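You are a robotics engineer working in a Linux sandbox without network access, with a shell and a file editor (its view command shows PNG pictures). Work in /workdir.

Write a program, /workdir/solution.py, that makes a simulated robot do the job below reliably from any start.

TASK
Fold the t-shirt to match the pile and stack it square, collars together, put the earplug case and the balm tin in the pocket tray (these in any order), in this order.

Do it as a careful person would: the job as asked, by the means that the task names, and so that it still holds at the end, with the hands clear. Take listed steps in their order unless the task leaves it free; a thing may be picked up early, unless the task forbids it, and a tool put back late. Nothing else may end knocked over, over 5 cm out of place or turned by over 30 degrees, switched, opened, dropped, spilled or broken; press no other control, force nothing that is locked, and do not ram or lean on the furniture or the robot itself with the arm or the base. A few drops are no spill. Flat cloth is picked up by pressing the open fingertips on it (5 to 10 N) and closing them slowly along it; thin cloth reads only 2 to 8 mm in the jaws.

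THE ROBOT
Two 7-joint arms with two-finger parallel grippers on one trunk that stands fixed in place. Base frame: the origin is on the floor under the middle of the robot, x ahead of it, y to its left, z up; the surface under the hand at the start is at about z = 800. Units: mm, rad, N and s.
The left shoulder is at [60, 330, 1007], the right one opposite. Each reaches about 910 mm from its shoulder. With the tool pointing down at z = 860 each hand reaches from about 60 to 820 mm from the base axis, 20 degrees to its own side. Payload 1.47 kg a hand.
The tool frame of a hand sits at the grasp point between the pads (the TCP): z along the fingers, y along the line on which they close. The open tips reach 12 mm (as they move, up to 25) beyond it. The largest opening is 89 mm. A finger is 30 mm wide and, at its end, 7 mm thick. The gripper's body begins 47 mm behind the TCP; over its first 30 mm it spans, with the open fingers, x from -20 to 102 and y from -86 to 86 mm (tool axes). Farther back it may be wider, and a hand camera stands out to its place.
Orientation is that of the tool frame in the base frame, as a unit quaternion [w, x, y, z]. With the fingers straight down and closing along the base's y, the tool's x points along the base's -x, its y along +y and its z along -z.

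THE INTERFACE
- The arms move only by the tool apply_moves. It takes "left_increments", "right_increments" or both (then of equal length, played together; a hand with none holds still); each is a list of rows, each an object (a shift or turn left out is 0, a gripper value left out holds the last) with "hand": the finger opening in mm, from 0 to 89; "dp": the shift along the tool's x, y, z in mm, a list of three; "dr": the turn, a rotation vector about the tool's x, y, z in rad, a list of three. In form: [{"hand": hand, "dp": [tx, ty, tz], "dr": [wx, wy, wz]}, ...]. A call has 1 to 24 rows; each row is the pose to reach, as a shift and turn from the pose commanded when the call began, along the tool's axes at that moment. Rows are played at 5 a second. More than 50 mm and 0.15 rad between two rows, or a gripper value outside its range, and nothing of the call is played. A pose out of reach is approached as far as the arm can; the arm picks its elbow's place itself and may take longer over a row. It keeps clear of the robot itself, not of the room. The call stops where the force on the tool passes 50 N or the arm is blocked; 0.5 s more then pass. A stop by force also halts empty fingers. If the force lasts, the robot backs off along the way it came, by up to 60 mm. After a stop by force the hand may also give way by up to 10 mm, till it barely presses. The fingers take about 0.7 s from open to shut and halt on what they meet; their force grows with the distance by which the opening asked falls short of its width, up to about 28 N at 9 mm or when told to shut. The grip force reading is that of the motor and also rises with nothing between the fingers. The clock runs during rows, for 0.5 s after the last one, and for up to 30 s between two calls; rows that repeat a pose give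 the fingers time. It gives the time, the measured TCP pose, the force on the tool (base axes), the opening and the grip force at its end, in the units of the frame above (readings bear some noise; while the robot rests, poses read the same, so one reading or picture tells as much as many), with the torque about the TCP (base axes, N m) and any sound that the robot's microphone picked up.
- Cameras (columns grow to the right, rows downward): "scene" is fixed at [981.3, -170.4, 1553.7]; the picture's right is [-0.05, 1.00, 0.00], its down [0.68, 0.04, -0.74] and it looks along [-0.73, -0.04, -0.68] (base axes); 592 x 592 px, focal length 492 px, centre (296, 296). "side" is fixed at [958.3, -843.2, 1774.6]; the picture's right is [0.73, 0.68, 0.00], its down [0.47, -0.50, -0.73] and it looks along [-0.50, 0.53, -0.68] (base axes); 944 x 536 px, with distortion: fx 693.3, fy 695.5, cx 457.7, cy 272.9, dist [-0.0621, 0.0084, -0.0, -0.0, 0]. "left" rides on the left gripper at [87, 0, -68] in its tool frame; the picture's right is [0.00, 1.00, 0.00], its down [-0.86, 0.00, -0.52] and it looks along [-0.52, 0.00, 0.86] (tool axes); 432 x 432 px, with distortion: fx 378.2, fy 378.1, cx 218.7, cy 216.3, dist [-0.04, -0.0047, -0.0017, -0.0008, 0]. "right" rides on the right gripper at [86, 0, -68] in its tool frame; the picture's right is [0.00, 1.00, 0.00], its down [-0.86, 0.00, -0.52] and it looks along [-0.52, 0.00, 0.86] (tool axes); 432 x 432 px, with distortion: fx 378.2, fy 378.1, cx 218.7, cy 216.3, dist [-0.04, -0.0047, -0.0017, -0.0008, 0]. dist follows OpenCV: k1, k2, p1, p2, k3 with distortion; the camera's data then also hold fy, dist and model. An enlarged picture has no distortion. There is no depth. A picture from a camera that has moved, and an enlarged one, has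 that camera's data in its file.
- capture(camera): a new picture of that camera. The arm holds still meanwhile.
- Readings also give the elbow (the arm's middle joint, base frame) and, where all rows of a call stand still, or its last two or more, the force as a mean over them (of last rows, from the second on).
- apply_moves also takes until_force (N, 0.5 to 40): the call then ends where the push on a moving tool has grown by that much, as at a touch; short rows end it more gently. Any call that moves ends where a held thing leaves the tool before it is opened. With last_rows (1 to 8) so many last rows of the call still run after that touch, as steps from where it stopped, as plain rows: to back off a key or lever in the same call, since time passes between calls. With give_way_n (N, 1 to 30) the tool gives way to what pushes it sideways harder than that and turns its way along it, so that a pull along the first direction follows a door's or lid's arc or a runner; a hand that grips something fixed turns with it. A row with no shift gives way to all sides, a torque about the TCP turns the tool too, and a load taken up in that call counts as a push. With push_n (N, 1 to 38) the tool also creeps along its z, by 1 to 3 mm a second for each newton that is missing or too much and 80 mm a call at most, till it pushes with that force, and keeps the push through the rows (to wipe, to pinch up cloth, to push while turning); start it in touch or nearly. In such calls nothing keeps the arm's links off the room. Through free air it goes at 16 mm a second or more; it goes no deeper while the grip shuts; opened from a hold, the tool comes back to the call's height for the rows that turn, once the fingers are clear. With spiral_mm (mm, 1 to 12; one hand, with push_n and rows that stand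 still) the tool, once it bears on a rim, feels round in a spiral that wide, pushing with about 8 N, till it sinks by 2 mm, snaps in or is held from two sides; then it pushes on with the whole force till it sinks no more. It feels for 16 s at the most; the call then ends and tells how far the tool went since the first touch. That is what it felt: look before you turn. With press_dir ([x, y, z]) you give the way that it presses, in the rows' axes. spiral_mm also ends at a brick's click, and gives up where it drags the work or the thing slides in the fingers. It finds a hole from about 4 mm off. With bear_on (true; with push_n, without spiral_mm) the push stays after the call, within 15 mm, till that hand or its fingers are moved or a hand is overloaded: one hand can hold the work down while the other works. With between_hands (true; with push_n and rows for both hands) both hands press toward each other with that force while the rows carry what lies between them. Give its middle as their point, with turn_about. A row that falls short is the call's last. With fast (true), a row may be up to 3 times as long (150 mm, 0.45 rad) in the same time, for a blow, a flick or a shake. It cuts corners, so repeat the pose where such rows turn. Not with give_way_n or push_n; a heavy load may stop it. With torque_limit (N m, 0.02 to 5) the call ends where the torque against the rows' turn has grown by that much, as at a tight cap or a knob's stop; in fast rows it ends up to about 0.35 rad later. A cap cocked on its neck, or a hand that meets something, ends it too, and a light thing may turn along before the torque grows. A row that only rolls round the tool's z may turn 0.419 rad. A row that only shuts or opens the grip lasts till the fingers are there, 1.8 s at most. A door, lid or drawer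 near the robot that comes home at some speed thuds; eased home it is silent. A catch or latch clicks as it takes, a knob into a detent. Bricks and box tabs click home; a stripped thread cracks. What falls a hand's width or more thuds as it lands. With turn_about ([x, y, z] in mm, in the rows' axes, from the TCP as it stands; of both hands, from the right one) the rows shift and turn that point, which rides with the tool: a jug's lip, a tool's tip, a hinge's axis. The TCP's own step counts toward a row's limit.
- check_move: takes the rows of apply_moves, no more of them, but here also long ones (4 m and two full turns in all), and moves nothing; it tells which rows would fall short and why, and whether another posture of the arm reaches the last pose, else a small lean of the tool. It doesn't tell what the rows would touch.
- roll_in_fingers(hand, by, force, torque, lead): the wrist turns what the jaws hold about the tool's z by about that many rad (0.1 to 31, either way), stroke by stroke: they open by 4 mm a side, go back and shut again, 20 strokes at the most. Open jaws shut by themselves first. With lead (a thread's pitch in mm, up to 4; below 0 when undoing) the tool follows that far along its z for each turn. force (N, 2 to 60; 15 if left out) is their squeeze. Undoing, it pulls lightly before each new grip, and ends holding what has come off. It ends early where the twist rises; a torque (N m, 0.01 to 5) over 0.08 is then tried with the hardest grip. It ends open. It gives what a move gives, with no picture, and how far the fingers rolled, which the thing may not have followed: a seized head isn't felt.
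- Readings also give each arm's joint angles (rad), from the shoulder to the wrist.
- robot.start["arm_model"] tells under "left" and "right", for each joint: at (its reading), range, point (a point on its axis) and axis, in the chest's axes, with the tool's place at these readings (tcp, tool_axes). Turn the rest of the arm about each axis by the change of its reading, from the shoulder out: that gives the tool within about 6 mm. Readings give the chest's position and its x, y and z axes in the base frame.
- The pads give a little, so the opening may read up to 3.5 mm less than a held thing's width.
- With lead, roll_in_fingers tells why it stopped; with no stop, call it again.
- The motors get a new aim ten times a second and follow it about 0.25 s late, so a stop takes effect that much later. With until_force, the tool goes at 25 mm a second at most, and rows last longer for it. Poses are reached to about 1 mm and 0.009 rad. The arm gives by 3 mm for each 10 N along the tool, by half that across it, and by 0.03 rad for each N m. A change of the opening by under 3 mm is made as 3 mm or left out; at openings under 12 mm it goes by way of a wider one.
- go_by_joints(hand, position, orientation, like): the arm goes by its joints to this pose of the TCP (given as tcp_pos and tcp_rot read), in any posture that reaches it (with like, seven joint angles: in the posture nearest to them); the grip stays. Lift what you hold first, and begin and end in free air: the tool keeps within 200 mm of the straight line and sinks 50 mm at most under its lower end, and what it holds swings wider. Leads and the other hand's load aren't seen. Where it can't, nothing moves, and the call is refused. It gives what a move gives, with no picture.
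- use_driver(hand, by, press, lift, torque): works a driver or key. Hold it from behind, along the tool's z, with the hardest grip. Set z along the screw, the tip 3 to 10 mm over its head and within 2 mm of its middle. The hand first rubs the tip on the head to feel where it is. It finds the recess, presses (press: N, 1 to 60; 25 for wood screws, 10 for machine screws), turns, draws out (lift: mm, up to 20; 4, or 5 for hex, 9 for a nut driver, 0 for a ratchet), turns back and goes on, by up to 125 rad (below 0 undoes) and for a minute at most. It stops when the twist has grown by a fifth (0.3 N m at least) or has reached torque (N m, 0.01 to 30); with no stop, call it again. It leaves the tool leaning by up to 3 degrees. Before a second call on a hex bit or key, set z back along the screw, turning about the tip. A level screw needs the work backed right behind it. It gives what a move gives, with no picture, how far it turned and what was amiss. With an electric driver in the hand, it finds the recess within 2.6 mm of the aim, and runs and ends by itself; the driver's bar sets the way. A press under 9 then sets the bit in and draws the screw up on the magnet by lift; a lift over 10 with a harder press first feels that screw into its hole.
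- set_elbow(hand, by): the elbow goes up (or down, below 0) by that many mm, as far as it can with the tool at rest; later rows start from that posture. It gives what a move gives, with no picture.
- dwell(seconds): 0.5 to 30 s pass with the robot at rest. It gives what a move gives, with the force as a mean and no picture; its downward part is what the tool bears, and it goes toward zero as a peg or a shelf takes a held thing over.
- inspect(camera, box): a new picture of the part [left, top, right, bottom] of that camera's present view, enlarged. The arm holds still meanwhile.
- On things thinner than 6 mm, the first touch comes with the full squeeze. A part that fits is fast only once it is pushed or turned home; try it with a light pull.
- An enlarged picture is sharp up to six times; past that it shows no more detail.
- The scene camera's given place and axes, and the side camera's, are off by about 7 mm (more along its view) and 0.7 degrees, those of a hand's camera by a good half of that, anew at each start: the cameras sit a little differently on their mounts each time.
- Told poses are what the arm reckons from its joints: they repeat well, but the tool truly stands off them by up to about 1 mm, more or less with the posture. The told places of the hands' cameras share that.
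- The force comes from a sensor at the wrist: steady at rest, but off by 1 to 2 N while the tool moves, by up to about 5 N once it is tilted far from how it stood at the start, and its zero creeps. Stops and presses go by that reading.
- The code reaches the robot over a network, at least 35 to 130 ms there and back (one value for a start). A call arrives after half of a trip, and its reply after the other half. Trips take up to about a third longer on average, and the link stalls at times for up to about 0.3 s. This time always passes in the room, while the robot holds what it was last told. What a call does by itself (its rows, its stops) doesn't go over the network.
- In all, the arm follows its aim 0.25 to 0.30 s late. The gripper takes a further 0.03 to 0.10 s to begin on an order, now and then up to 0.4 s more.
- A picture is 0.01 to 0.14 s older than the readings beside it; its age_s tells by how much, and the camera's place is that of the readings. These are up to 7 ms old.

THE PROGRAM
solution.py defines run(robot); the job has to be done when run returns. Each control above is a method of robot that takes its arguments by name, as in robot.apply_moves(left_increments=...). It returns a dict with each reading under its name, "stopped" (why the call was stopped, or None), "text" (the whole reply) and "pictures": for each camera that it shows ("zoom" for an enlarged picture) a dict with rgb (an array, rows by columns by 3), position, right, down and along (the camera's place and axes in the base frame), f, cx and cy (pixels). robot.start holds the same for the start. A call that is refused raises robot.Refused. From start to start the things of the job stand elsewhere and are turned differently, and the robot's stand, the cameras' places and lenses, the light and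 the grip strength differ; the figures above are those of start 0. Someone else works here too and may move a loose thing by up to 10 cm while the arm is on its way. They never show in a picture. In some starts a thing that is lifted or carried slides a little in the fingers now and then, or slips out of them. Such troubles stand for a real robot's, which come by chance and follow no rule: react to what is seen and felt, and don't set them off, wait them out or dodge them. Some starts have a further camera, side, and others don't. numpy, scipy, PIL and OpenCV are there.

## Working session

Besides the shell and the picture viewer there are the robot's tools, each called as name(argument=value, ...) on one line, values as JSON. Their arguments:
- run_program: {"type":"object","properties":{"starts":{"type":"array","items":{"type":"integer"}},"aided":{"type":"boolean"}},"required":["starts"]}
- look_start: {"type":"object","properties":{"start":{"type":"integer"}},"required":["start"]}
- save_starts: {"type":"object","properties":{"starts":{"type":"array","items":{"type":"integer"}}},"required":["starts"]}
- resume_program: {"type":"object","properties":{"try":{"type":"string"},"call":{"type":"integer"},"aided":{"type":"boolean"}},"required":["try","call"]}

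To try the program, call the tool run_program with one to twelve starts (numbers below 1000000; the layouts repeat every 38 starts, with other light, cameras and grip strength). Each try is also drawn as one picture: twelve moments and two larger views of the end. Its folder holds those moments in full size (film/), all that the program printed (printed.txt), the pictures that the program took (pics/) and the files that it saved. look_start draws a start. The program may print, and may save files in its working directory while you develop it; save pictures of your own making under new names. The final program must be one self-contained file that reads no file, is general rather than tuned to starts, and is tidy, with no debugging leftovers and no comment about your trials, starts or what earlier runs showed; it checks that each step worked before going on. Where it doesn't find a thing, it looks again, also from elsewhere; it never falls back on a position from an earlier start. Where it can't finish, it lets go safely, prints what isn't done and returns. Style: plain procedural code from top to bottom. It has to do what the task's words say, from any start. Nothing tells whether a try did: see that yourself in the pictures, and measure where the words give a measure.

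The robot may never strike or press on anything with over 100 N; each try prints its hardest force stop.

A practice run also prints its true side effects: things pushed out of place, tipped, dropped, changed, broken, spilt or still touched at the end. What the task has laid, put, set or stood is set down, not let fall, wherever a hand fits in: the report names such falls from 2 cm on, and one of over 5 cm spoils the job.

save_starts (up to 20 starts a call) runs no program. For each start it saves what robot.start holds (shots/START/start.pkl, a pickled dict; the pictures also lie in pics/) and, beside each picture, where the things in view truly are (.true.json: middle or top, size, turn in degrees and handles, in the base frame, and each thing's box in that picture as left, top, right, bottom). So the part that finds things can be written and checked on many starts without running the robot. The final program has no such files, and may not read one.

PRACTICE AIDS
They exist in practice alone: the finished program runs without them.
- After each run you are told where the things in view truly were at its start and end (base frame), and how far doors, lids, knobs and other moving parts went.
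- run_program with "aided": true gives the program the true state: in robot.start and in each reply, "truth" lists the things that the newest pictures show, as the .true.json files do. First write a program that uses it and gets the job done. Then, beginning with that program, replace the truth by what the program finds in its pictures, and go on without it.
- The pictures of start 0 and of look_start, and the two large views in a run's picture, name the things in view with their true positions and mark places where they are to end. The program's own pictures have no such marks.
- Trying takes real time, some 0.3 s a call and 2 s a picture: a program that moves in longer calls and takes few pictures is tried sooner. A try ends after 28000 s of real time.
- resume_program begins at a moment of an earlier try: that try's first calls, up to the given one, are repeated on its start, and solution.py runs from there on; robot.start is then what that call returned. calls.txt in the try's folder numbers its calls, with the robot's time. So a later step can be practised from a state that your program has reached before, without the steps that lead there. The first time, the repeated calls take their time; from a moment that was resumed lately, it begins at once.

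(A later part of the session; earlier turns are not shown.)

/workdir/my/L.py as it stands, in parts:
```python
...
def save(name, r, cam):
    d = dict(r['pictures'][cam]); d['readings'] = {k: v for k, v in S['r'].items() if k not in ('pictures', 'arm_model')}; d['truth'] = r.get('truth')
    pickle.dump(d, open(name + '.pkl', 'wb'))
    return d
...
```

```bash
cd /workdir; sed -n 383,780p solution.py
```

```text
    return cv2.morphologyEx(mask, cv2.MORPH_OPEN, np.ones((3, 3), np.uint8))


def unhidden(cam):
    """The pixels of a hand camera that the open fingers leave free."""
    free = np.ones(cam['rgb'].shape[:2], np.uint8)
    free[:3] = free[-3:] = free[:, :3] = free[:, -3:] = 0
    finger = np.array([[0, 268], [48, 268], [104, 345], [92, 432], [0, 432]])
    cv2.fillPoly(free, [finger, finger * [-1, 1] + [432, 0]], 0)
    return free


def look_down(xy, height, yaw=None, h='right', behind=0):
    """A picture of xy from above it, or from `behind` it, or from as near to that as the arm gets."""
    yaw = np.clip(heading(from_shoulder(h, xy)), -60, 60) if yaw is None else yaw
    for short in range(behind, 500, 20):
        R = tool(yaw, 31 + np.degrees(np.arctan2(short, height)))
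        p = at(xy - short * way(yaw), TABLE + height) - R @ [87, 0, -68]
        if stretch(h, p, R) <= REACH:
            break
    move(**{h: (p, R, 89)})
    if np.abs(np.array(S['now'][h + '_joint angles']) - plain_posture(h, p, R, 0)).max() > 0.7:
        swing_to(h, p, R)
    return photo(h)


def plan_view(cam, z):
    """A picture laid on the plane at height z: its colours, and 1 for cloth, 0 for none, -1 for unseen."""
    uv = project(cam, np.dstack([GRID, np.full(GRID.shape[:2], z)])).astype(np.float32)
    seen = cv2.remap(unhidden(cam), uv, None, cv2.INTER_NEAREST) > 0
    rgb = cv2.remap(cam['rgb'], uv, None, cv2.INTER_LINEAR) * seen[..., None]
    cloth = blue(rgb)
    for outline in cv2.findContours(cloth, cv2.RETR_LIST, cv2.CHAIN_APPROX_SIMPLE)[0]:
        if cv2.contourArea(outline) * CELL ** 2 < 12000:
            cv2.drawContours(cloth, [outline], -1, 1, -1)
    return rgb, np.where(seen, cloth.astype(np.int8), -1)


def sample(view, xy):
    i = np.clip(np.rint((xy - GRID[0, 0]) / CELL).astype(int), 0, np.array(GRID.shape[:2]) - 1)
    return view[i[..., 0], i[..., 1]]


def rim(cloth, origin, outward, across, near, far):
    """For each offset `across` (to the left of `outward`): how far out the cloth ends, or nan."""
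    steps = np.arange(near, far, 1.0)
    seen = sample(cloth, origin + across[:, None, None] * way(outward + 90) + steps[None, :, None] * way(outward))
    end = np.argmax(seen != 1, axis=1)
    return np.where((end > 0) & (seen[np.arange(len(across)), end] == 0), steps[end] - 0.5, np.nan)


def edge(cloth, origin, outward, span, near, far):
    """The straight edge that ends the cloth that way, as a point on it and its normal; or None."""
    across = np.linspace(*span, 31)
    depth = rim(cloth, origin, outward, across, near, far)
    best = np.zeros(len(across), bool)
    for i in range(len(across)):
        for j in range(i + 6, len(across)):
            slope = (depth[j] - depth[i]) / (across[j] - across[i])
            fits = np.abs(depth[i] + slope * (across - across[i]) - depth) < 4
            if abs(slope) < 0.45 and fits.sum() > best.sum():
                best = fits
    if best.sum() < 6:
        return None
    slope, offset = np.polyfit(across[best], depth[best], 1)
    middle = across[best].mean()
    return on((origin, outward), offset + slope * middle, middle), outward - np.degrees(np.arctan(slope))


def meet(a, b):
    """Where two lines cross that are each given by a point and a normal."""
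    normals = np.array([way(a[1]), way(b[1])])
    return np.linalg.solve(normals, [normals[0] @ a[0], normals[1] @ b[0]])


def emblem(cam, z, near, radius):
    """The place of a folded shirt, from the yellow peak and the white words on its chest; or None."""
    rgb, cloth = plan_view(cam, z)
    r, _, b = np.moveaxis(rgb.astype(np.float32), -1, 0)
    inside = cv2.erode((cloth == 1).astype(np.uint8), np.ones((9, 9), np.uint8)) > 0
    inside &= np.linalg.norm(GRID - near, axis=-1) < radius
    if not inside.any():
        return None
    printed = inside & (r > 1.6 * np.median(r[inside]) + 20)
    if printed.sum() < 400:
        return None
    ink, whiteness = GRID[printed], b[printed] / r[printed]
    peak = np.median(ink[whiteness <= np.percentile(whiteness, 6)], axis=0)
    for _ in range(3):
        words = np.linalg.norm(ink - peak, axis=1) > 29
        if not 0.5 < words.mean() < 0.95:
            return None
        peak = ink[~words].mean(0)
    upright, above = np.linalg.eigh(np.cov(ink[words].T))[1][:, 0], peak - ink[words].mean(0)
    angle = heading(upright * np.sign(upright @ above)) + 0.5
    return (on((peak, angle), 21.5, -0.8), angle) if abs(abs(upright @ above) - 44) < 12 else None


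def see_shirt(h, near, z, height=470, yaw=None):
    """Look for the topmost folded shirt where it should be, then from places around."""
    for offset, rise in (([-35, 0], 0), ([-35, -90], 100), ([-35, 90], 100), ([-100, 0], 150)):
        place = emblem(look_down(near + offset, min(height + rise, 660), yaw, h), z, near, 220)
        if place:
            return place
    raise Trouble('no folded shirt is in sight where one should be')


# ---------------------------------------------------------------- the bench and the small things

THINGS = {        # range of hue, least saturation, height of the top, length, width
    'tray': ((30, 56), 0.57, 825, 130, 100),
    'case': ((8, 29), 0.65, 818, 50, 36),
    'tin': ((66, 174), 0.2, 819, 46, 46)}


def find(name, cam):
    """A thing's middle and the heading of its long side, or None."""
    (low, high), least, z, length, width = THINGS[name]
    hsv = cv2.cvtColor(cv2.GaussianBlur(plan_view(cam, z)[0], (3, 3), 0), cv2.COLOR_RGB2HSV)
    mask = cv2.inRange(hsv, (int(np.ceil(low / 2)), int(255 * least) + 1, 26), (high // 2, 255, 255))
    mask = cv2.morphologyEx(mask, cv2.MORPH_OPEN, cv2.getStructuringElement(cv2.MORPH_CROSS, (3, 3)))
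    mask = cv2.morphologyEx(mask, cv2.MORPH_CLOSE, np.ones((5, 5), np.uint8))
    best, found = 20, None
    for outline in cv2.findContours(mask, cv2.RETR_EXTERNAL, cv2.CHAIN_APPROX_NONE)[0]:
        middle, (a, b), angle = cv2.minAreaRect(GRID[outline[:, 0, 1], outline[:, 0, 0]].astype(np.float32))
        misfit = max(abs(max(a, b) - length), abs(min(a, b) - width))
        if misfit < best and cv2.contourArea(outline) * CELL ** 2 > 0.6 * a * b:
            best, found = misfit, (np.array(middle), angle + 90 * (b > a))
    return found


def sight(name, h, near):
    """Look for a thing from above where it should be, then from places around."""
    for offset, height in (([0, 0], 430), ([0, 0], 580), ([70, -120], 580), ([0, 120], 580), ([150, 0], 580)):
        place = find(name, look_down(near + offset, height, None, h))
        if place:
            return place
    raise Trouble('the %s is not in sight' % name)


def true_up(h, tray):
    """Measure how a hand's camera sits askew, by looking at the tray from two sides."""
    for _ in range(2):
        places, slopes = [], []
        for side in (50, -50):
            cam = look_down(tray[0], 400, heading(from_shoulder(h, tray[0])) + side, h)
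            tray = find('tray', cam) or sight('tray', h, tray[0])
            pixel = project(cam, at(tray[0], 825))
            places.append(tray[0])
            slopes.append(np.array([ground(cam, pixel + step, 825) - tray[0] for step in np.eye(2)]).T)
        skew = np.linalg.solve(slopes[0] - slopes[1], places[0] - places[1])
        if np.linalg.norm(skew) < 16:
            S['skew'][h] = skew
            return tray[0] - slopes[1] @ skew, tray[1]
    return tray


def bench_corner(cam, tray):
    """The bench's near left corner, where the brightness first drops going outward from the tray; or None."""
    rgb = plan_view(cam, TABLE)[0]
    gray = np.where(rgb.any(-1) & np.any(np.abs(within(tray, GRID)) > [76, 61], axis=-1), rgb.mean(-1), np.nan)
    corner, steps = tray[0].copy(), np.arange(50, 300, CELL)
    for axis, outward, span in ((1, 90, (-220, 30)), (0, 180, (0, 170))):
        across = np.arange(*span, 4.0)
        seen = sample(gray, corner + across[:, None, None] * way(outward + 90) + steps[None, :, None] * way(outward))
        drop = np.ma.median(np.ma.masked_invalid(1 - seen[:, 4:] / seen[:, :-4]), axis=0).filled(0)
        if drop.max() < 0.14:
            return None
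        first = np.argmax(drop > 0.14)
        corner[axis] += way(outward)[axis] * steps[first + 2 + np.argmax(drop[first:first + 4])]
    return corner


def survey():
    """Find the bench, the small things and the pile. The bench's origin is on its near edge, before the drill."""
    swing_to('right', [400, -520, 1150], tool(0, 10))
    swing_to('left', [380, 150, 1200], tool(-10, 25))
    tray = true_up('left', sight('tray', 'left', np.array([380.0, 60])))
    for offset in ([40, 20], [0, 60], [60, -20]):
        cam = look_down(tray[0] + offset, 540, 0, 'left')
        tray = find('tray', cam) or tray
        corner = bench_corner(cam, tray)
        if corner is not None:
            break
    else:
        raise Trouble("the bench's corner is not in sight")
    S['bench'] = corner - [0, 252]
    S['seen'] = {name: find(name, cam) or sight(name, 'left', tray[0] + [100, -30]) for name in THINGS}
    swing_to('left', [330, 480, 1150], tool(-40, 30))
    true_up('right', tray)
    roughly = see_shirt('right', S['bench'] + [250, -660], PILE_TOP, 600)
    return see_shirt('right', roughly[0], PILE_TOP)


def room(points, things):
    """How far the points stay from the things."""
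    outside = [np.maximum(np.abs(within(place, np.array(points))) - np.array(THINGS[name][3:]) / 2, 0)
               for name, place in things.items()]
    return np.linalg.norm(outside, axis=-1).min()


def in_tray(name, seen):
    return np.all(np.abs(within(seen['tray'], seen[name][0])) < np.array([68, 53]) - THINGS[name][4] / 2)


def grasp_for(name, seen):
    """The yaw and the width at which the fingers have the most room around a thing."""
    (xy, angle), (length, width) = seen[name], THINGS[name][3:]
    others = {other: place for other, place in seen.items() if other != name}
    if name == 'tin':
        choices = [(yaw, width) for yaw in range(-135, 30, 15)]
    else:
        choices = [((angle + 150) % 180 - 150, width), ((angle + 240) % 180 - 150, length)]

    def merit(choice):
        fingers = [on((xy, choice[0]), s, t * (choice[1] / 2 + 14)) for s in (-15, 0, 15) for t in (-1, 1)]
        return min(room(fingers, others), 9) - abs(choice[0] + 90) / 100
    return max(choices, key=merit)


def set_down(xy, R, floor):
    """Lower what the left hand holds; True if it came to rest at the floor's height."""
    carry(25, left=(at(xy, 864), R))
    stopped = play(route(5, left=(at(xy, floor + 19), R)), until_force=3)
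    return S['left'][0][2] < floor + 39 or 'force' not in str(stopped)


def put_away(name, other):
    """Bring a thing into the tray with the left hand, leaving the other one its half of it."""
    for _ in range(7):
        cam = look_down((S['seen'][name][0] + S['seen']['tray'][0]) / 2, 400, -80, 'left')
        seen = S['seen'] = {n: find(n, cam) or sight(n, 'left', place[0]) for n, place in S['seen'].items()}
        if in_tray(name, seen):
            return
        yaw, width = grasp_for(name, seen)
        xy, R = seen[name][0], tool(yaw)
        carry(left=(at(xy, 900), R, width + 18))
        close_up = find(name, photo('left'))
        if not close_up or np.linalg.norm(close_up[0] - xy) > 9:
            continue
        xy = (xy + close_up[0]) / 2
        carry(left=(at(xy, 858), R))
        if play(route(8, left=(at(xy, 827), R)), until_force=6) and S['left'][0][2] > 834:
            move(left=(at(xy, 900), R))
            continue
        play({'left': [(*S['left'], width - 9)] * 3})
        tray = (seen['tray'][0], seen['tray'][1] % 180 - 180)
        end = np.sign((0 if in_tray(other, seen) else within(tray, xy)[0]) - within(tray, seen[other][0])[0])
        if abs(gap('left') - width) < 7:
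            try:
                carry(20, left=(at(xy, 864), R))
                if not set_down(on(tray, 29 * end, 0), tool(tray[1]), TABLE + 4):
                    carry(20, left=(at(S['left'][0], 868), None))
                    set_down(xy, R, TABLE)
            except Trouble as trouble:
                print('The %s is picked up anew: %s' % (name, trouble))
        play({'left': [(*S['left'], width + 14)] * 3})
        move(left=(at(S['left'][0], 930), None))
    raise Trouble('the %s does not get into the tray' % name)


# ---------------------------------------------------------------- moving the pile

def from_drill(xy):
    """How far a point stays before or to the right of the drill."""
    return np.linalg.norm(np.maximum(S['bench'] + [DRILL, 0] - xy, 0))


def margin(pile):
    """By how much both hands can work on a pile that lies there, clear of the drill and the small things."""
    def reach(s, t):
        return np.linalg.norm(from_shoulder('left', on(pile, s, t)))

    def bench(s, t):
        return on(pile, s, t) - S['bench']
    return min(868 - reach(-148, -118), 845 - reach(192, 150), 0.6 * (on(pile, -148, -118)[0] - 360),
               from_drill(on(pile, 232, 150)) - 35, from_drill(on(pile, 192, 185)) - 20,
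               DRILL - 80 - bench(55, 273)[0], -35 - bench(40, 143)[1],
               bench(-186, -143)[0] + 15, bench(-186, 143)[0] + 15)


def work_place(home):
    """The place between the arms where the shirt is folded on the pile."""
    places = [(S['bench'] + [u, v], angle)
              for angle in range(-6, 16, 3) for u in range(170, 320, 5) for v in range(-300, -150, 5)]
    return max(places, key=lambda p: min(margin(p), 20) - 0.2 * abs(p[1] - home[1]) - 0.35 * max(p[1], 0)
               + 0.01 * (S['bench'] - p[0])[1])


def slide(h, pile, goal, spot, push):
    """Press the open fingers on a spot of the pile and take it along; a turn needs some way to go."""
    turn, shift = goal[1] - pile[1], goal[0] - pile[0]
    side = way(heading(shift) + 90)
    detour = side * np.sign(side @ way(-30)) * np.sqrt(max((9 * turn) ** 2 - shift @ shift, 0)) / 2
    halfway = (pile[0] + goal[0]) / 2 + detour
    stops = [pile, (halfway, pile[1] + turn / 2), (goal[0] + 7 * way(heading(goal[0] - halfway)), goal[1])]
    yaw = heading(from_shoulder(h, on(pile, *spot))) - pile[1]
    for pitch in range(0, 56, 3):
        poses = [fingers_on(on(stop, *spot), PILE_TOP + 3, tool(yaw + stop[1], pitch), 89) for stop in stops]
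        if max(stretch(h, *pose) for pose in poses) < REACH - 5:
            break
    carry(**{h: [(poses[0][0] + [0, 0, 110], poses[0][1], 89), poses[0]]})
    play({h: [(*S[h], None)] * 5}, push_n=push, press_dir=(-S[h][1][2]).tolist())
    sunk = [0, 0, S[h][0][2] - poses[0][0][2]]
    play(route(24, **{h: [(p + sunk, R) for p, R in poses[1:]]}), push_n=push, press_dir=(-S[h][1][2]).tolist())
    move(**{h: (S[h][0] - 50 * S[h][1][:, 2] + [0, 0, 70], None)})


def fetch(pile, goal):
    """Slide the pile toward the left hand. It shoves the crumpled shirt along, so it stops short of the goal."""
    stop = (np.array([(goal[0][0] + pile[0][0]) / 2, S['bench'][1] - 335]), (goal[1] + pile[1]) / 2)
    for push in (33, 28, 24):
        slide('right', pile, stop, (-70, -10), push)
        pile = see_shirt('right', S['right'][0][:2] + [70, 40], PILE_TOP, yaw=0)
        if np.linalg.norm(pile[0] - stop[0]) < 50:
            return pile
    raise Trouble('the pile does not slide')


def place_pile(pile, goal):
    """Draw the pile the rest of the way with the left hand."""
    swing_to('left', at(pile[0] + [-90, 200], 1090), tool(-50, 30))
    for _ in range(4):
        if margin(pile) > min(margin(goal) - 9, 6):
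            break
        spot = min([(s, t) for s in range(-110, -19, 15) for t in range(20, 96, 15)],
                   key=lambda x: np.hypot(*x) + 5 * max(np.linalg.norm(from_shoulder('left', on(pile, *x))) - 800, 0))
        slide('left', pile, goal, spot, 22)
        pile = see_shirt('left', goal[0] + [0, 15], PILE_TOP, 420, heading(from_shoulder('left', goal[0])))
    if margin(pile) < -35:
        raise Trouble('the pile does not come within reach of both hands')
    return pile


def shove(pile, goal):
    """Push the pile by its left edge toward the goal; gives where it should then be.

    Friction takes it along within a narrow cone only, so a course beyond that is steered by turning it.
    """
    gyration, cone, depth = 200 ** 2, 12, PILE_HALF[1]
    start = (pile[0], pile[1] - 90)
    shift = within(start, goal[0])
    course = np.clip(heading(shift), -30, 30)
    length = shift @ way(course) / np.ceil(shift[0] / 295)
    most = np.degrees(100 * length / gyration)
    turn = np.clip(np.clip(goal[1] - pile[1], 2 * (course - cone), 2 * (course + cone)), -most, most)
    slant = np.clip(course - turn / 2, -cone, cone)
    stops = [(on(start, *k * length * way(slant + k * turn / 2)), start[1] + k * turn) for k in (1 / 3, 2 / 3, 1)]
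    wanted = -depth * np.tan(np.radians(slant)) - gyration * np.radians(turn) / length

    def merit(spot):
        fingers = [on(start, -depth - s, spot + t) for s in (0, 20, 42) for t in (-52, -44, 44, 52)]
        drill = min(from_drill(on(start, -depth - s, spot + t)) for s, t in ((160, 30), (75, 86)))
        off = abs(spot - wanted)
        return min(room(fingers, S['seen']), 6) + min(drill, 30) - off / 100 - max(off - 40, 0) / 4
    across = max(range(-120, 121, 5), key=merit)

    def pose(place, back):
        return fingers_on(on(place, -depth - 15 - back, across), TABLE + 3, tool(place[1] + 180, -10), 89)
    p, R = pose(start, 20)
    swing_to('right', p + [0, 0, 170], R)
    carry(right=[(p + [0, 0, 90], R, 89), (p + [0, 0, 42], R)])
    play(route(10, right=(p, R)), until_force=5)
    move(8, right=pose(start, -4))
    move(22, right=[pose(stop, 0) for stop in stops])
    back = S['right'][0] - 16 * at(way(stops[-1][1]), 0)
    move(right=[(back + [0, 0, 5], None), (back + [0, 0, 150], None)])
    return stops[-1][0], stops[-1][1] + 90


def push_home(pile, shirt, home):
    """Push the pile back to where it stood, following it by the shirt on its top."""
    move(left=([380, 300, 1120], tool(-30, 15), 89))
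    offset, askew = within(shirt, pile[0]) + [0, CREEP], pile[1] - shirt[1]
    for _ in range(5):
        if within(pile, home[0])[1] > -12:
            break
        expected = shove(pile, (on(home, 0, -3), home[1]))
        shirt = see_shirt('right', expected[0], PILE_TOP + 14, 480)
        pile = (on(shirt, *offset), shirt[1] + askew)
    if np.linalg.norm(pile[0] - home[0]) > 45 or abs(pile[1] - home[1]) > 25:
        raise Trouble('the pile is not back in its place')
    move(right=([400, -520, 1150], tool(0, 10), 89))


# ---------------------------------------------------------------- spreading the shirt

def see_heap(cam, pile, near):
    """The middle of the crumpled shirt beside the pile, or None."""
    s, t = np.moveaxis(np.abs(within(pile, GRID)), -1, 0)
    heap = (plan_view(cam, TABLE + 50)[1] == 1) & ((s > 200) | (t > 150)) & (np.linalg.norm(GRID - near, axis=-1) < 240)
    return GRID[heap].mean(0) - [4, 14] if heap.sum() * CELL ** 2 > 8000 else None


def take_heap(pile):
    """Pick the crumpled shirt up by its middle and hold it high in the right hand."""
    near = on(pile, -60, 215)
    for height in (470, 470, 600, 470, 600, 470):
```

```bash
cd /workdir; cat > my/pj.py <<'EOF'
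# pj.py out cols index run... : raw right-hand pictures (index from the end), brightened
import sys,glob,json,numpy as np,cv2
from PIL import Image
out,cols,idx=sys.argv[1],int(sys.argv[2]),[int(x) for x in sys.argv[3].split(',')]
ims=[]
for run in sys.argv[4:]:
    fs=sorted(glob.glob(f'{run}/pics/*_right.png'))
    for i in idx:
        im=np.array(Image.open(fs[i]).convert('RGB'))
        im=np.clip(255*(im/max(np.percentile(im,97),1))**0.8,0,255).astype(np.uint8)
        cv2.putText(im,run.split('start')[1]+' '+fs[i].split('/')[-1][:3],(3,15),0,0.6,(255,255,0),2); ims.append(im)
while len(ims)%cols: ims.append(ims[0]*0)
Image.fromarray(np.vstack([np.hstack(ims[i:i+cols]) for i in range(0,len(ims),cols)])).save(out)
EOF
python3 my/pj.py my/v.png 4 -1 runs/036_start*
```

```text
(no output)
```

View /workdir/my/v.png

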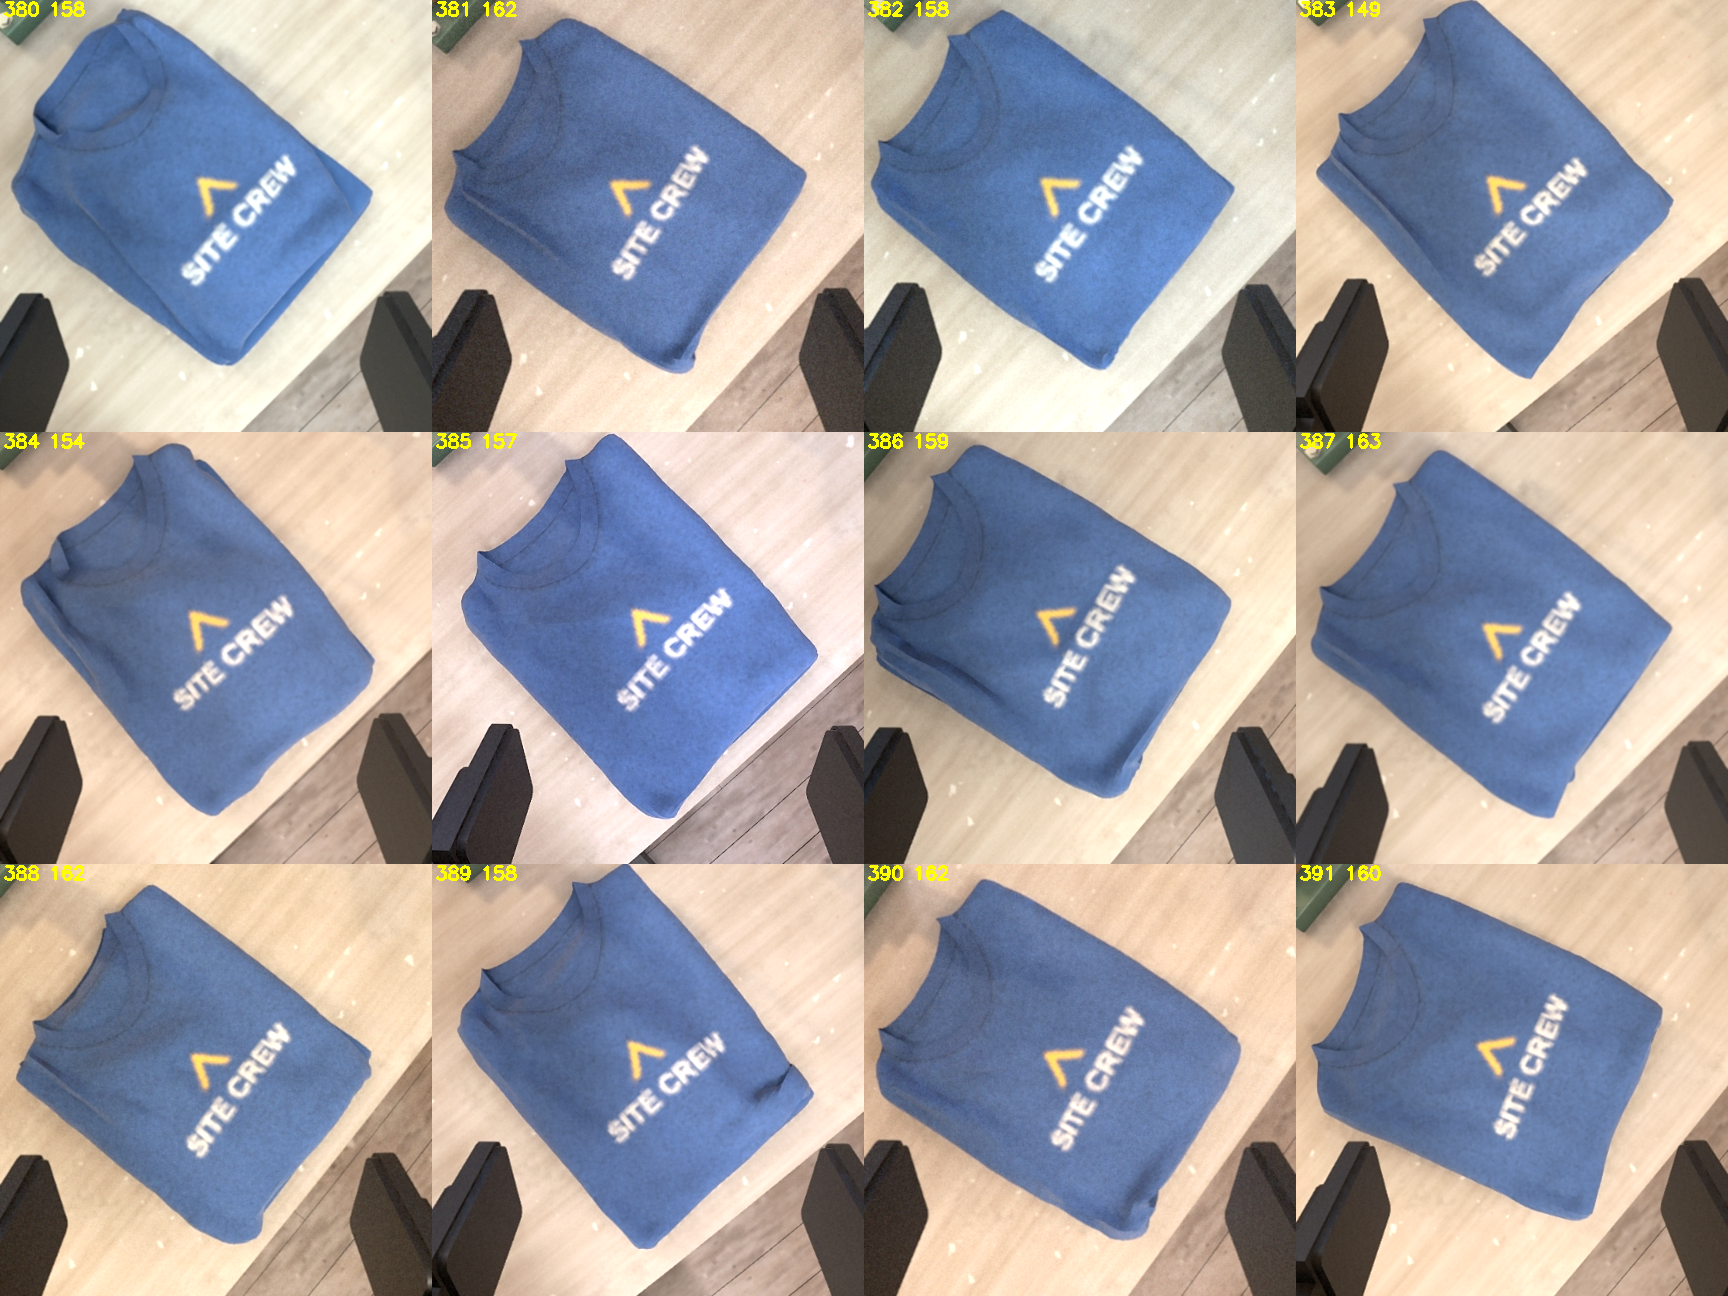

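```bash
cd /workdir; python3 my/pj.py my/v.png 4 -3 runs/036_start*; python3 my/pj.py my/v2.png 3 -6,-5,-4,-3,-2,-1 runs/036_start380
```

```text
(no output)
```

View /workdir/my/v.png

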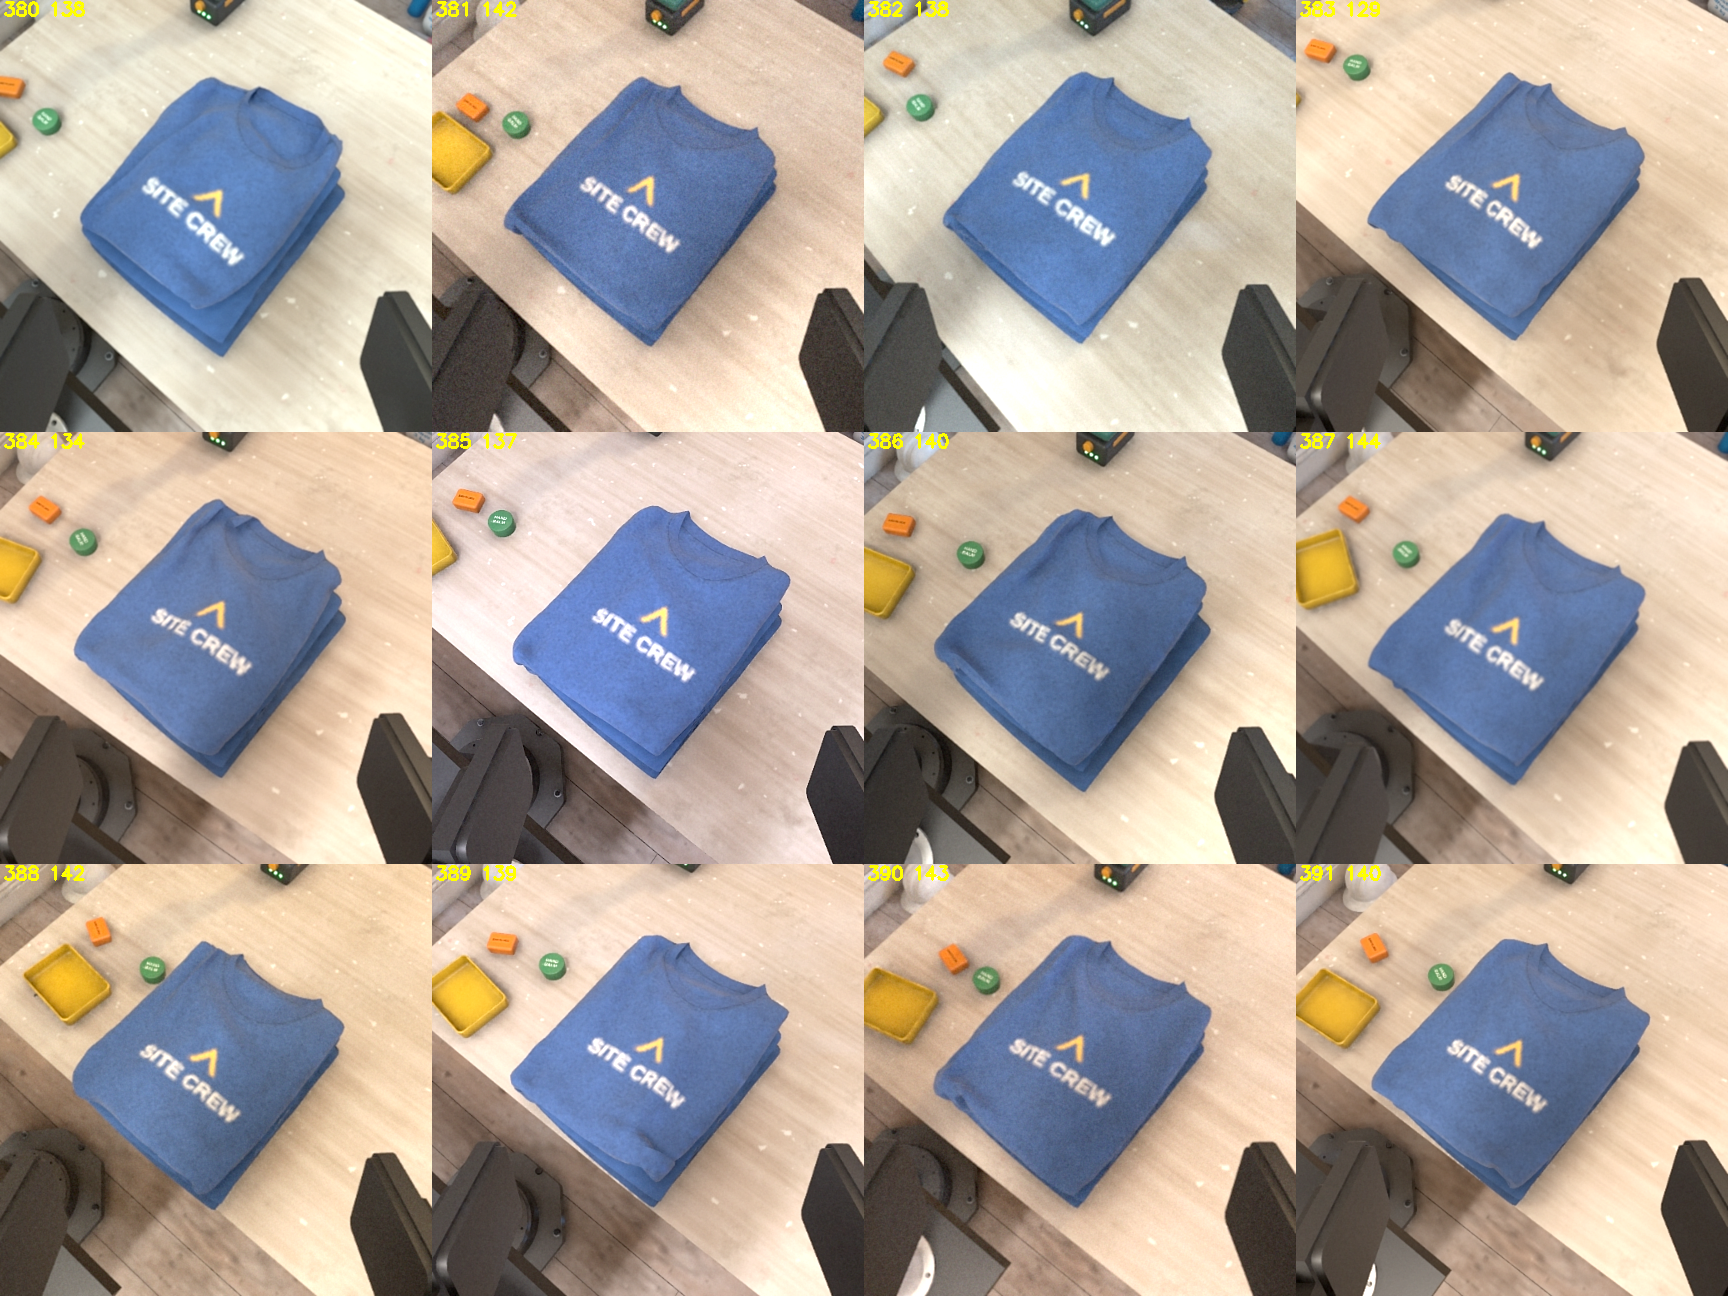

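View /workdir/my/v2.png

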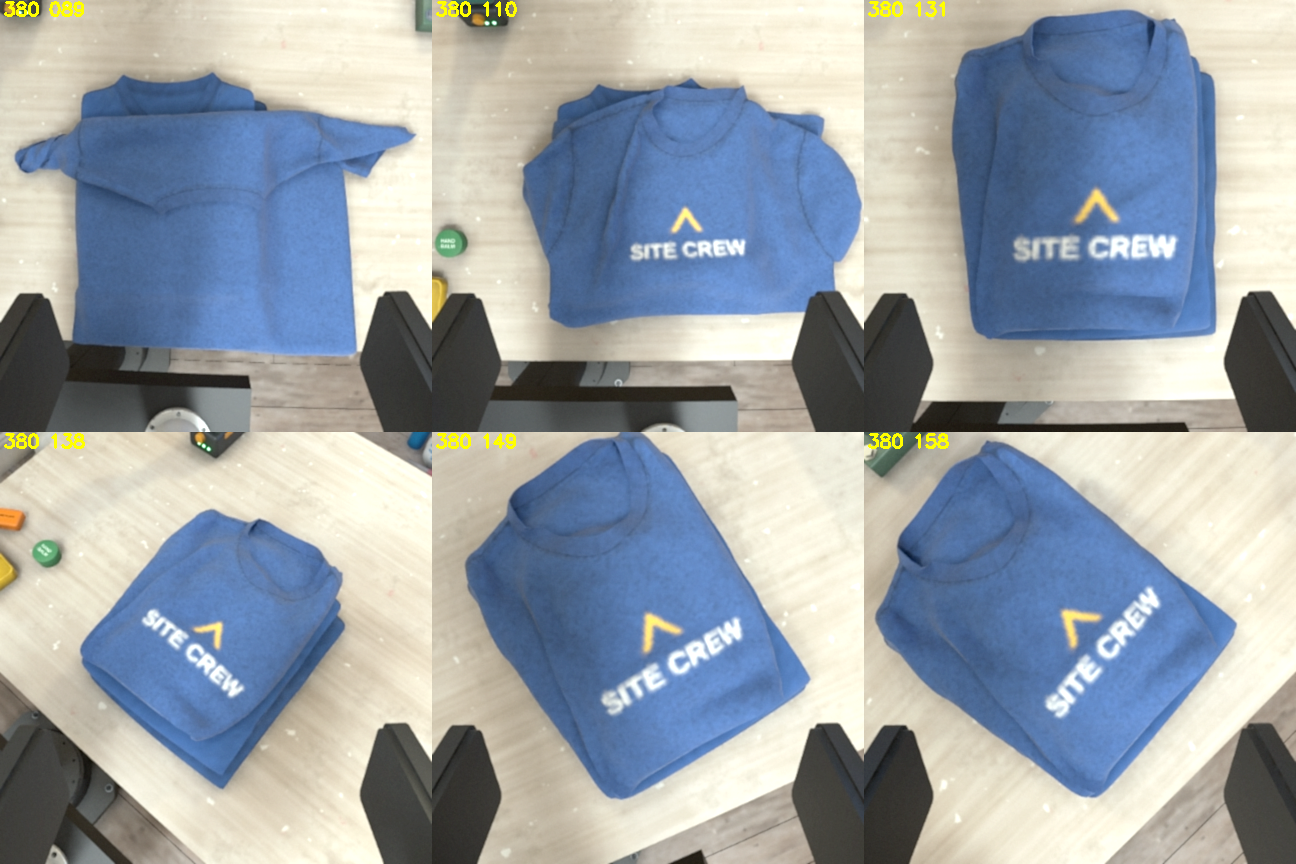

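```bash
cd /workdir; python3 my/pj.py my/v.png 4 -6 runs/036_start*; python3 my/pj.py my/v2.png 4 -5 runs/036_start*
```

```text
(no output)
```

View /workdir/my/v.png

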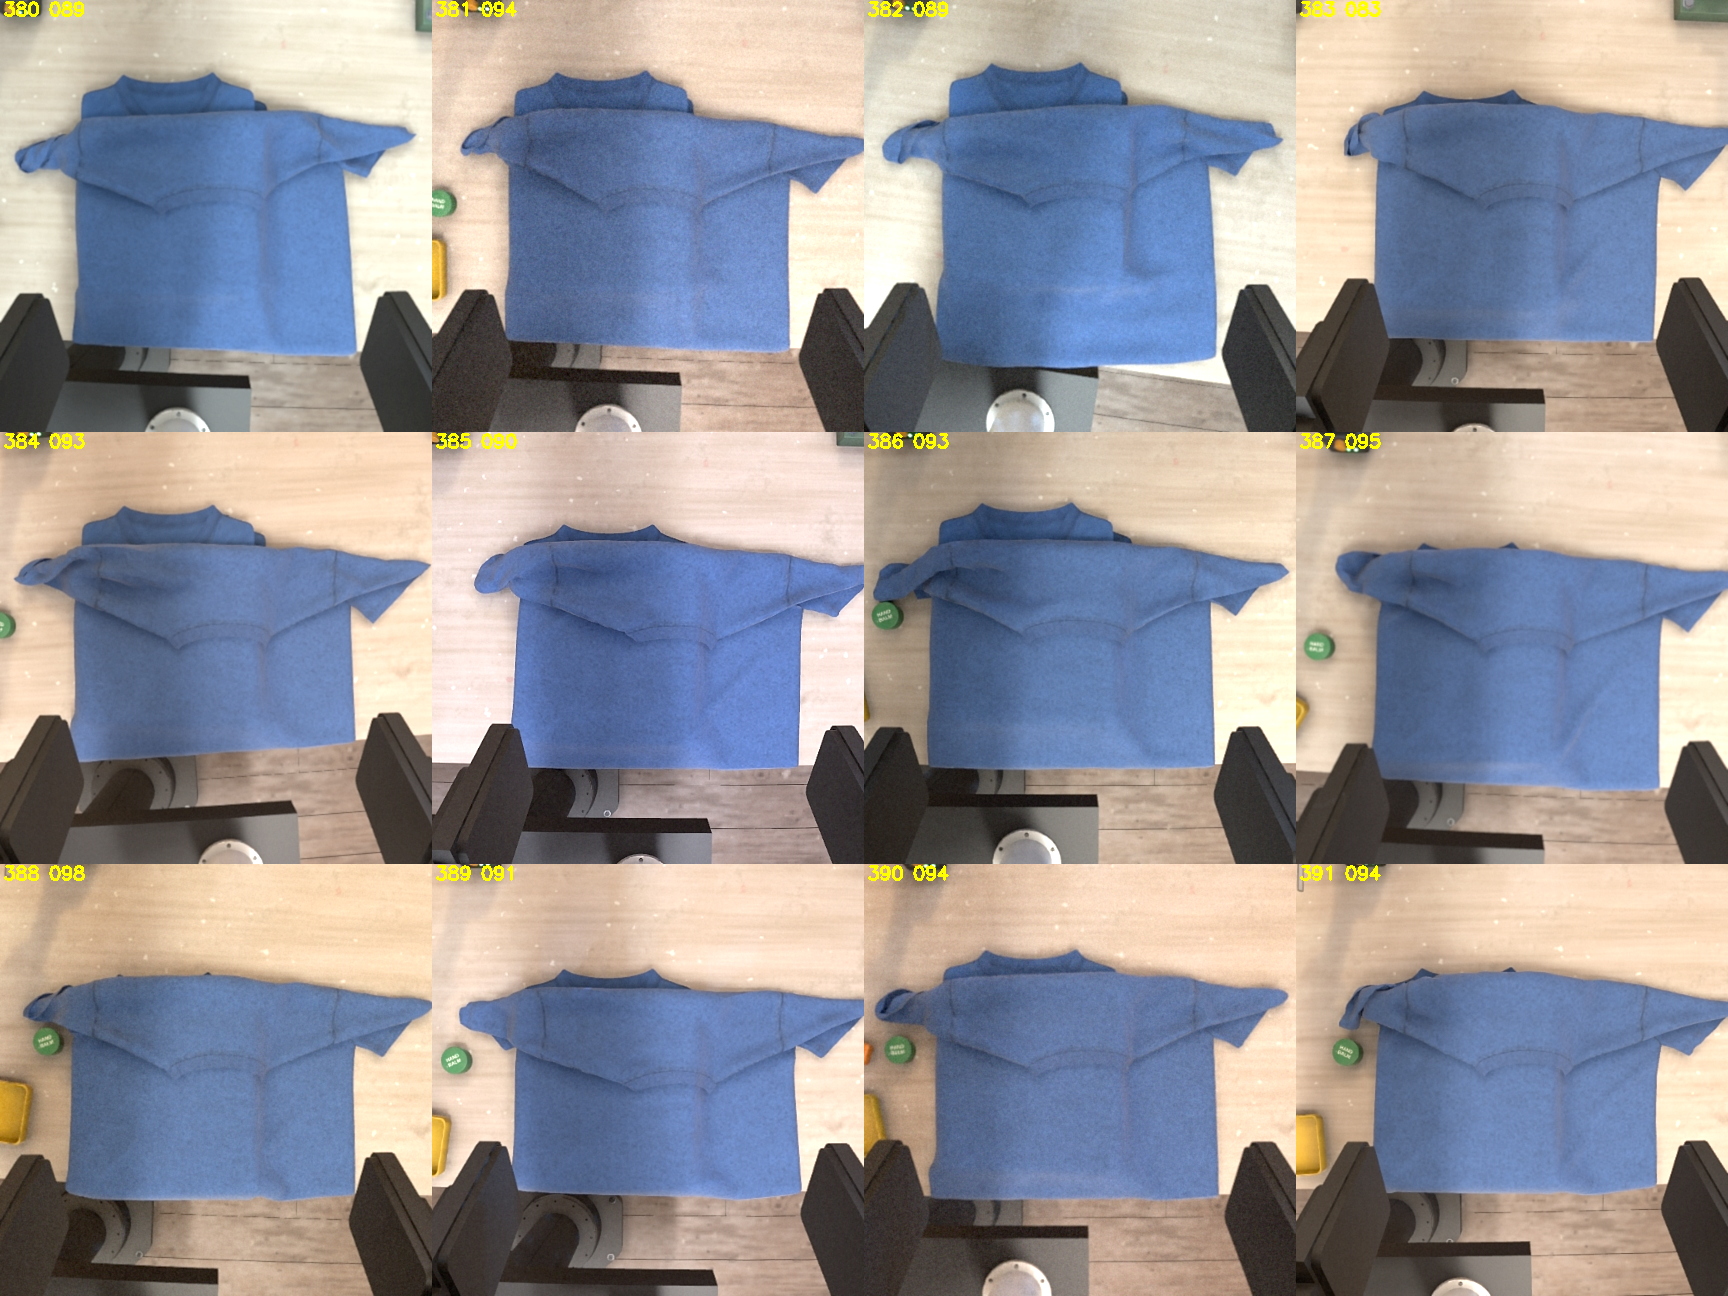

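View /workdir/my/v2.png

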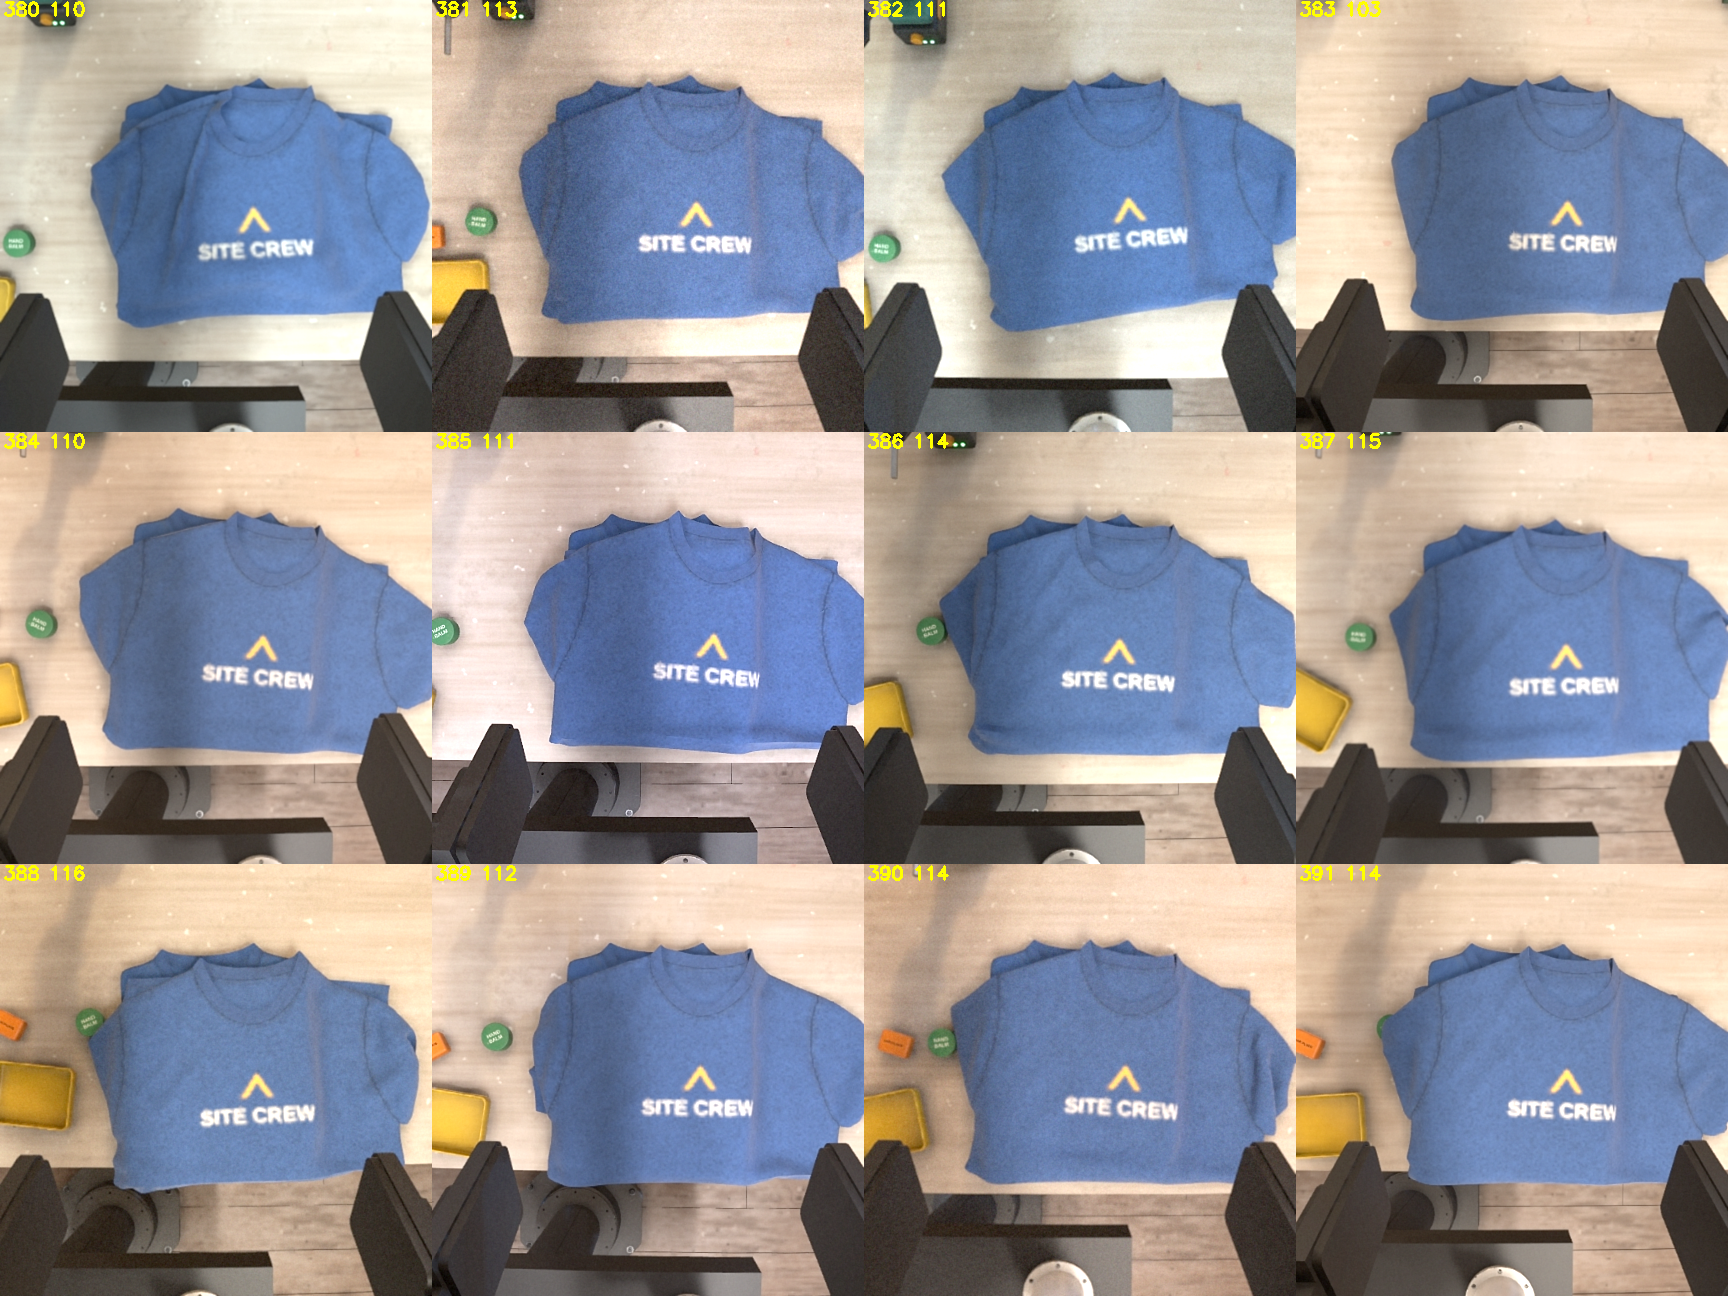

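```bash
cd /workdir; sed -n 88,112p runs/036_start380/calls.txt | cut -c1-260; echo; sed -n 88,113p runs/036_start382/calls.txt | cut -c1-260
```

```text
88 175.6 s go_by_joints
89 179.2 s go_by_joints
90 181.8 s apply_moves
91 183.5 s apply_moves
92 184.5 s apply_moves
93 185.2 s apply_moves
94 187.3 s apply_moves
95 190.2 s apply_moves
96 195.8 s apply_moves
97 196.7 s apply_moves
98 202.8 s apply_moves
99 203.8 s apply_moves
100 209.2 s apply_moves
101 211.1 s apply_moves
102 214.1 s apply_moves
103 215.8 s go_by_joints
104 217.3 s apply_moves
105 217.4 s capture
106 221.4 s apply_moves
107 224.7 s apply_moves
108 226.1 s apply_moves
109 228.7 s apply_moves
110 230.7 s go_by_joints
111 230.7 s capture
112 232.1 s apply_moves

88 182.3 s go_by_joints
89 184.3 s apply_moves
90 185.3 s apply_moves
91 186.2 s apply_moves
92 188.2 s apply_moves
93 190.8 s apply_moves
94 196.4 s apply_moves
95 197.4 s apply_moves
96 203.0 s apply_moves
97 204.4 s apply_moves
98 209.1 s apply_moves
99 211.2 s apply_moves
100 214.2 s apply_moves
101 216.0 s go_by_joints
102 217.6 s apply_moves
103 217.8 s capture
104 221.8 s apply_moves
105 225.5 s apply_moves
106 227.1 s apply_moves
107 229.7 s apply_moves
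108 231.8 s go_by_joints
109 231.9 s capture
110 233.4 s apply_moves
111 236.7 s go_by_joints
112 238.9 s apply_moves
113 241.3 s apply_moves
```

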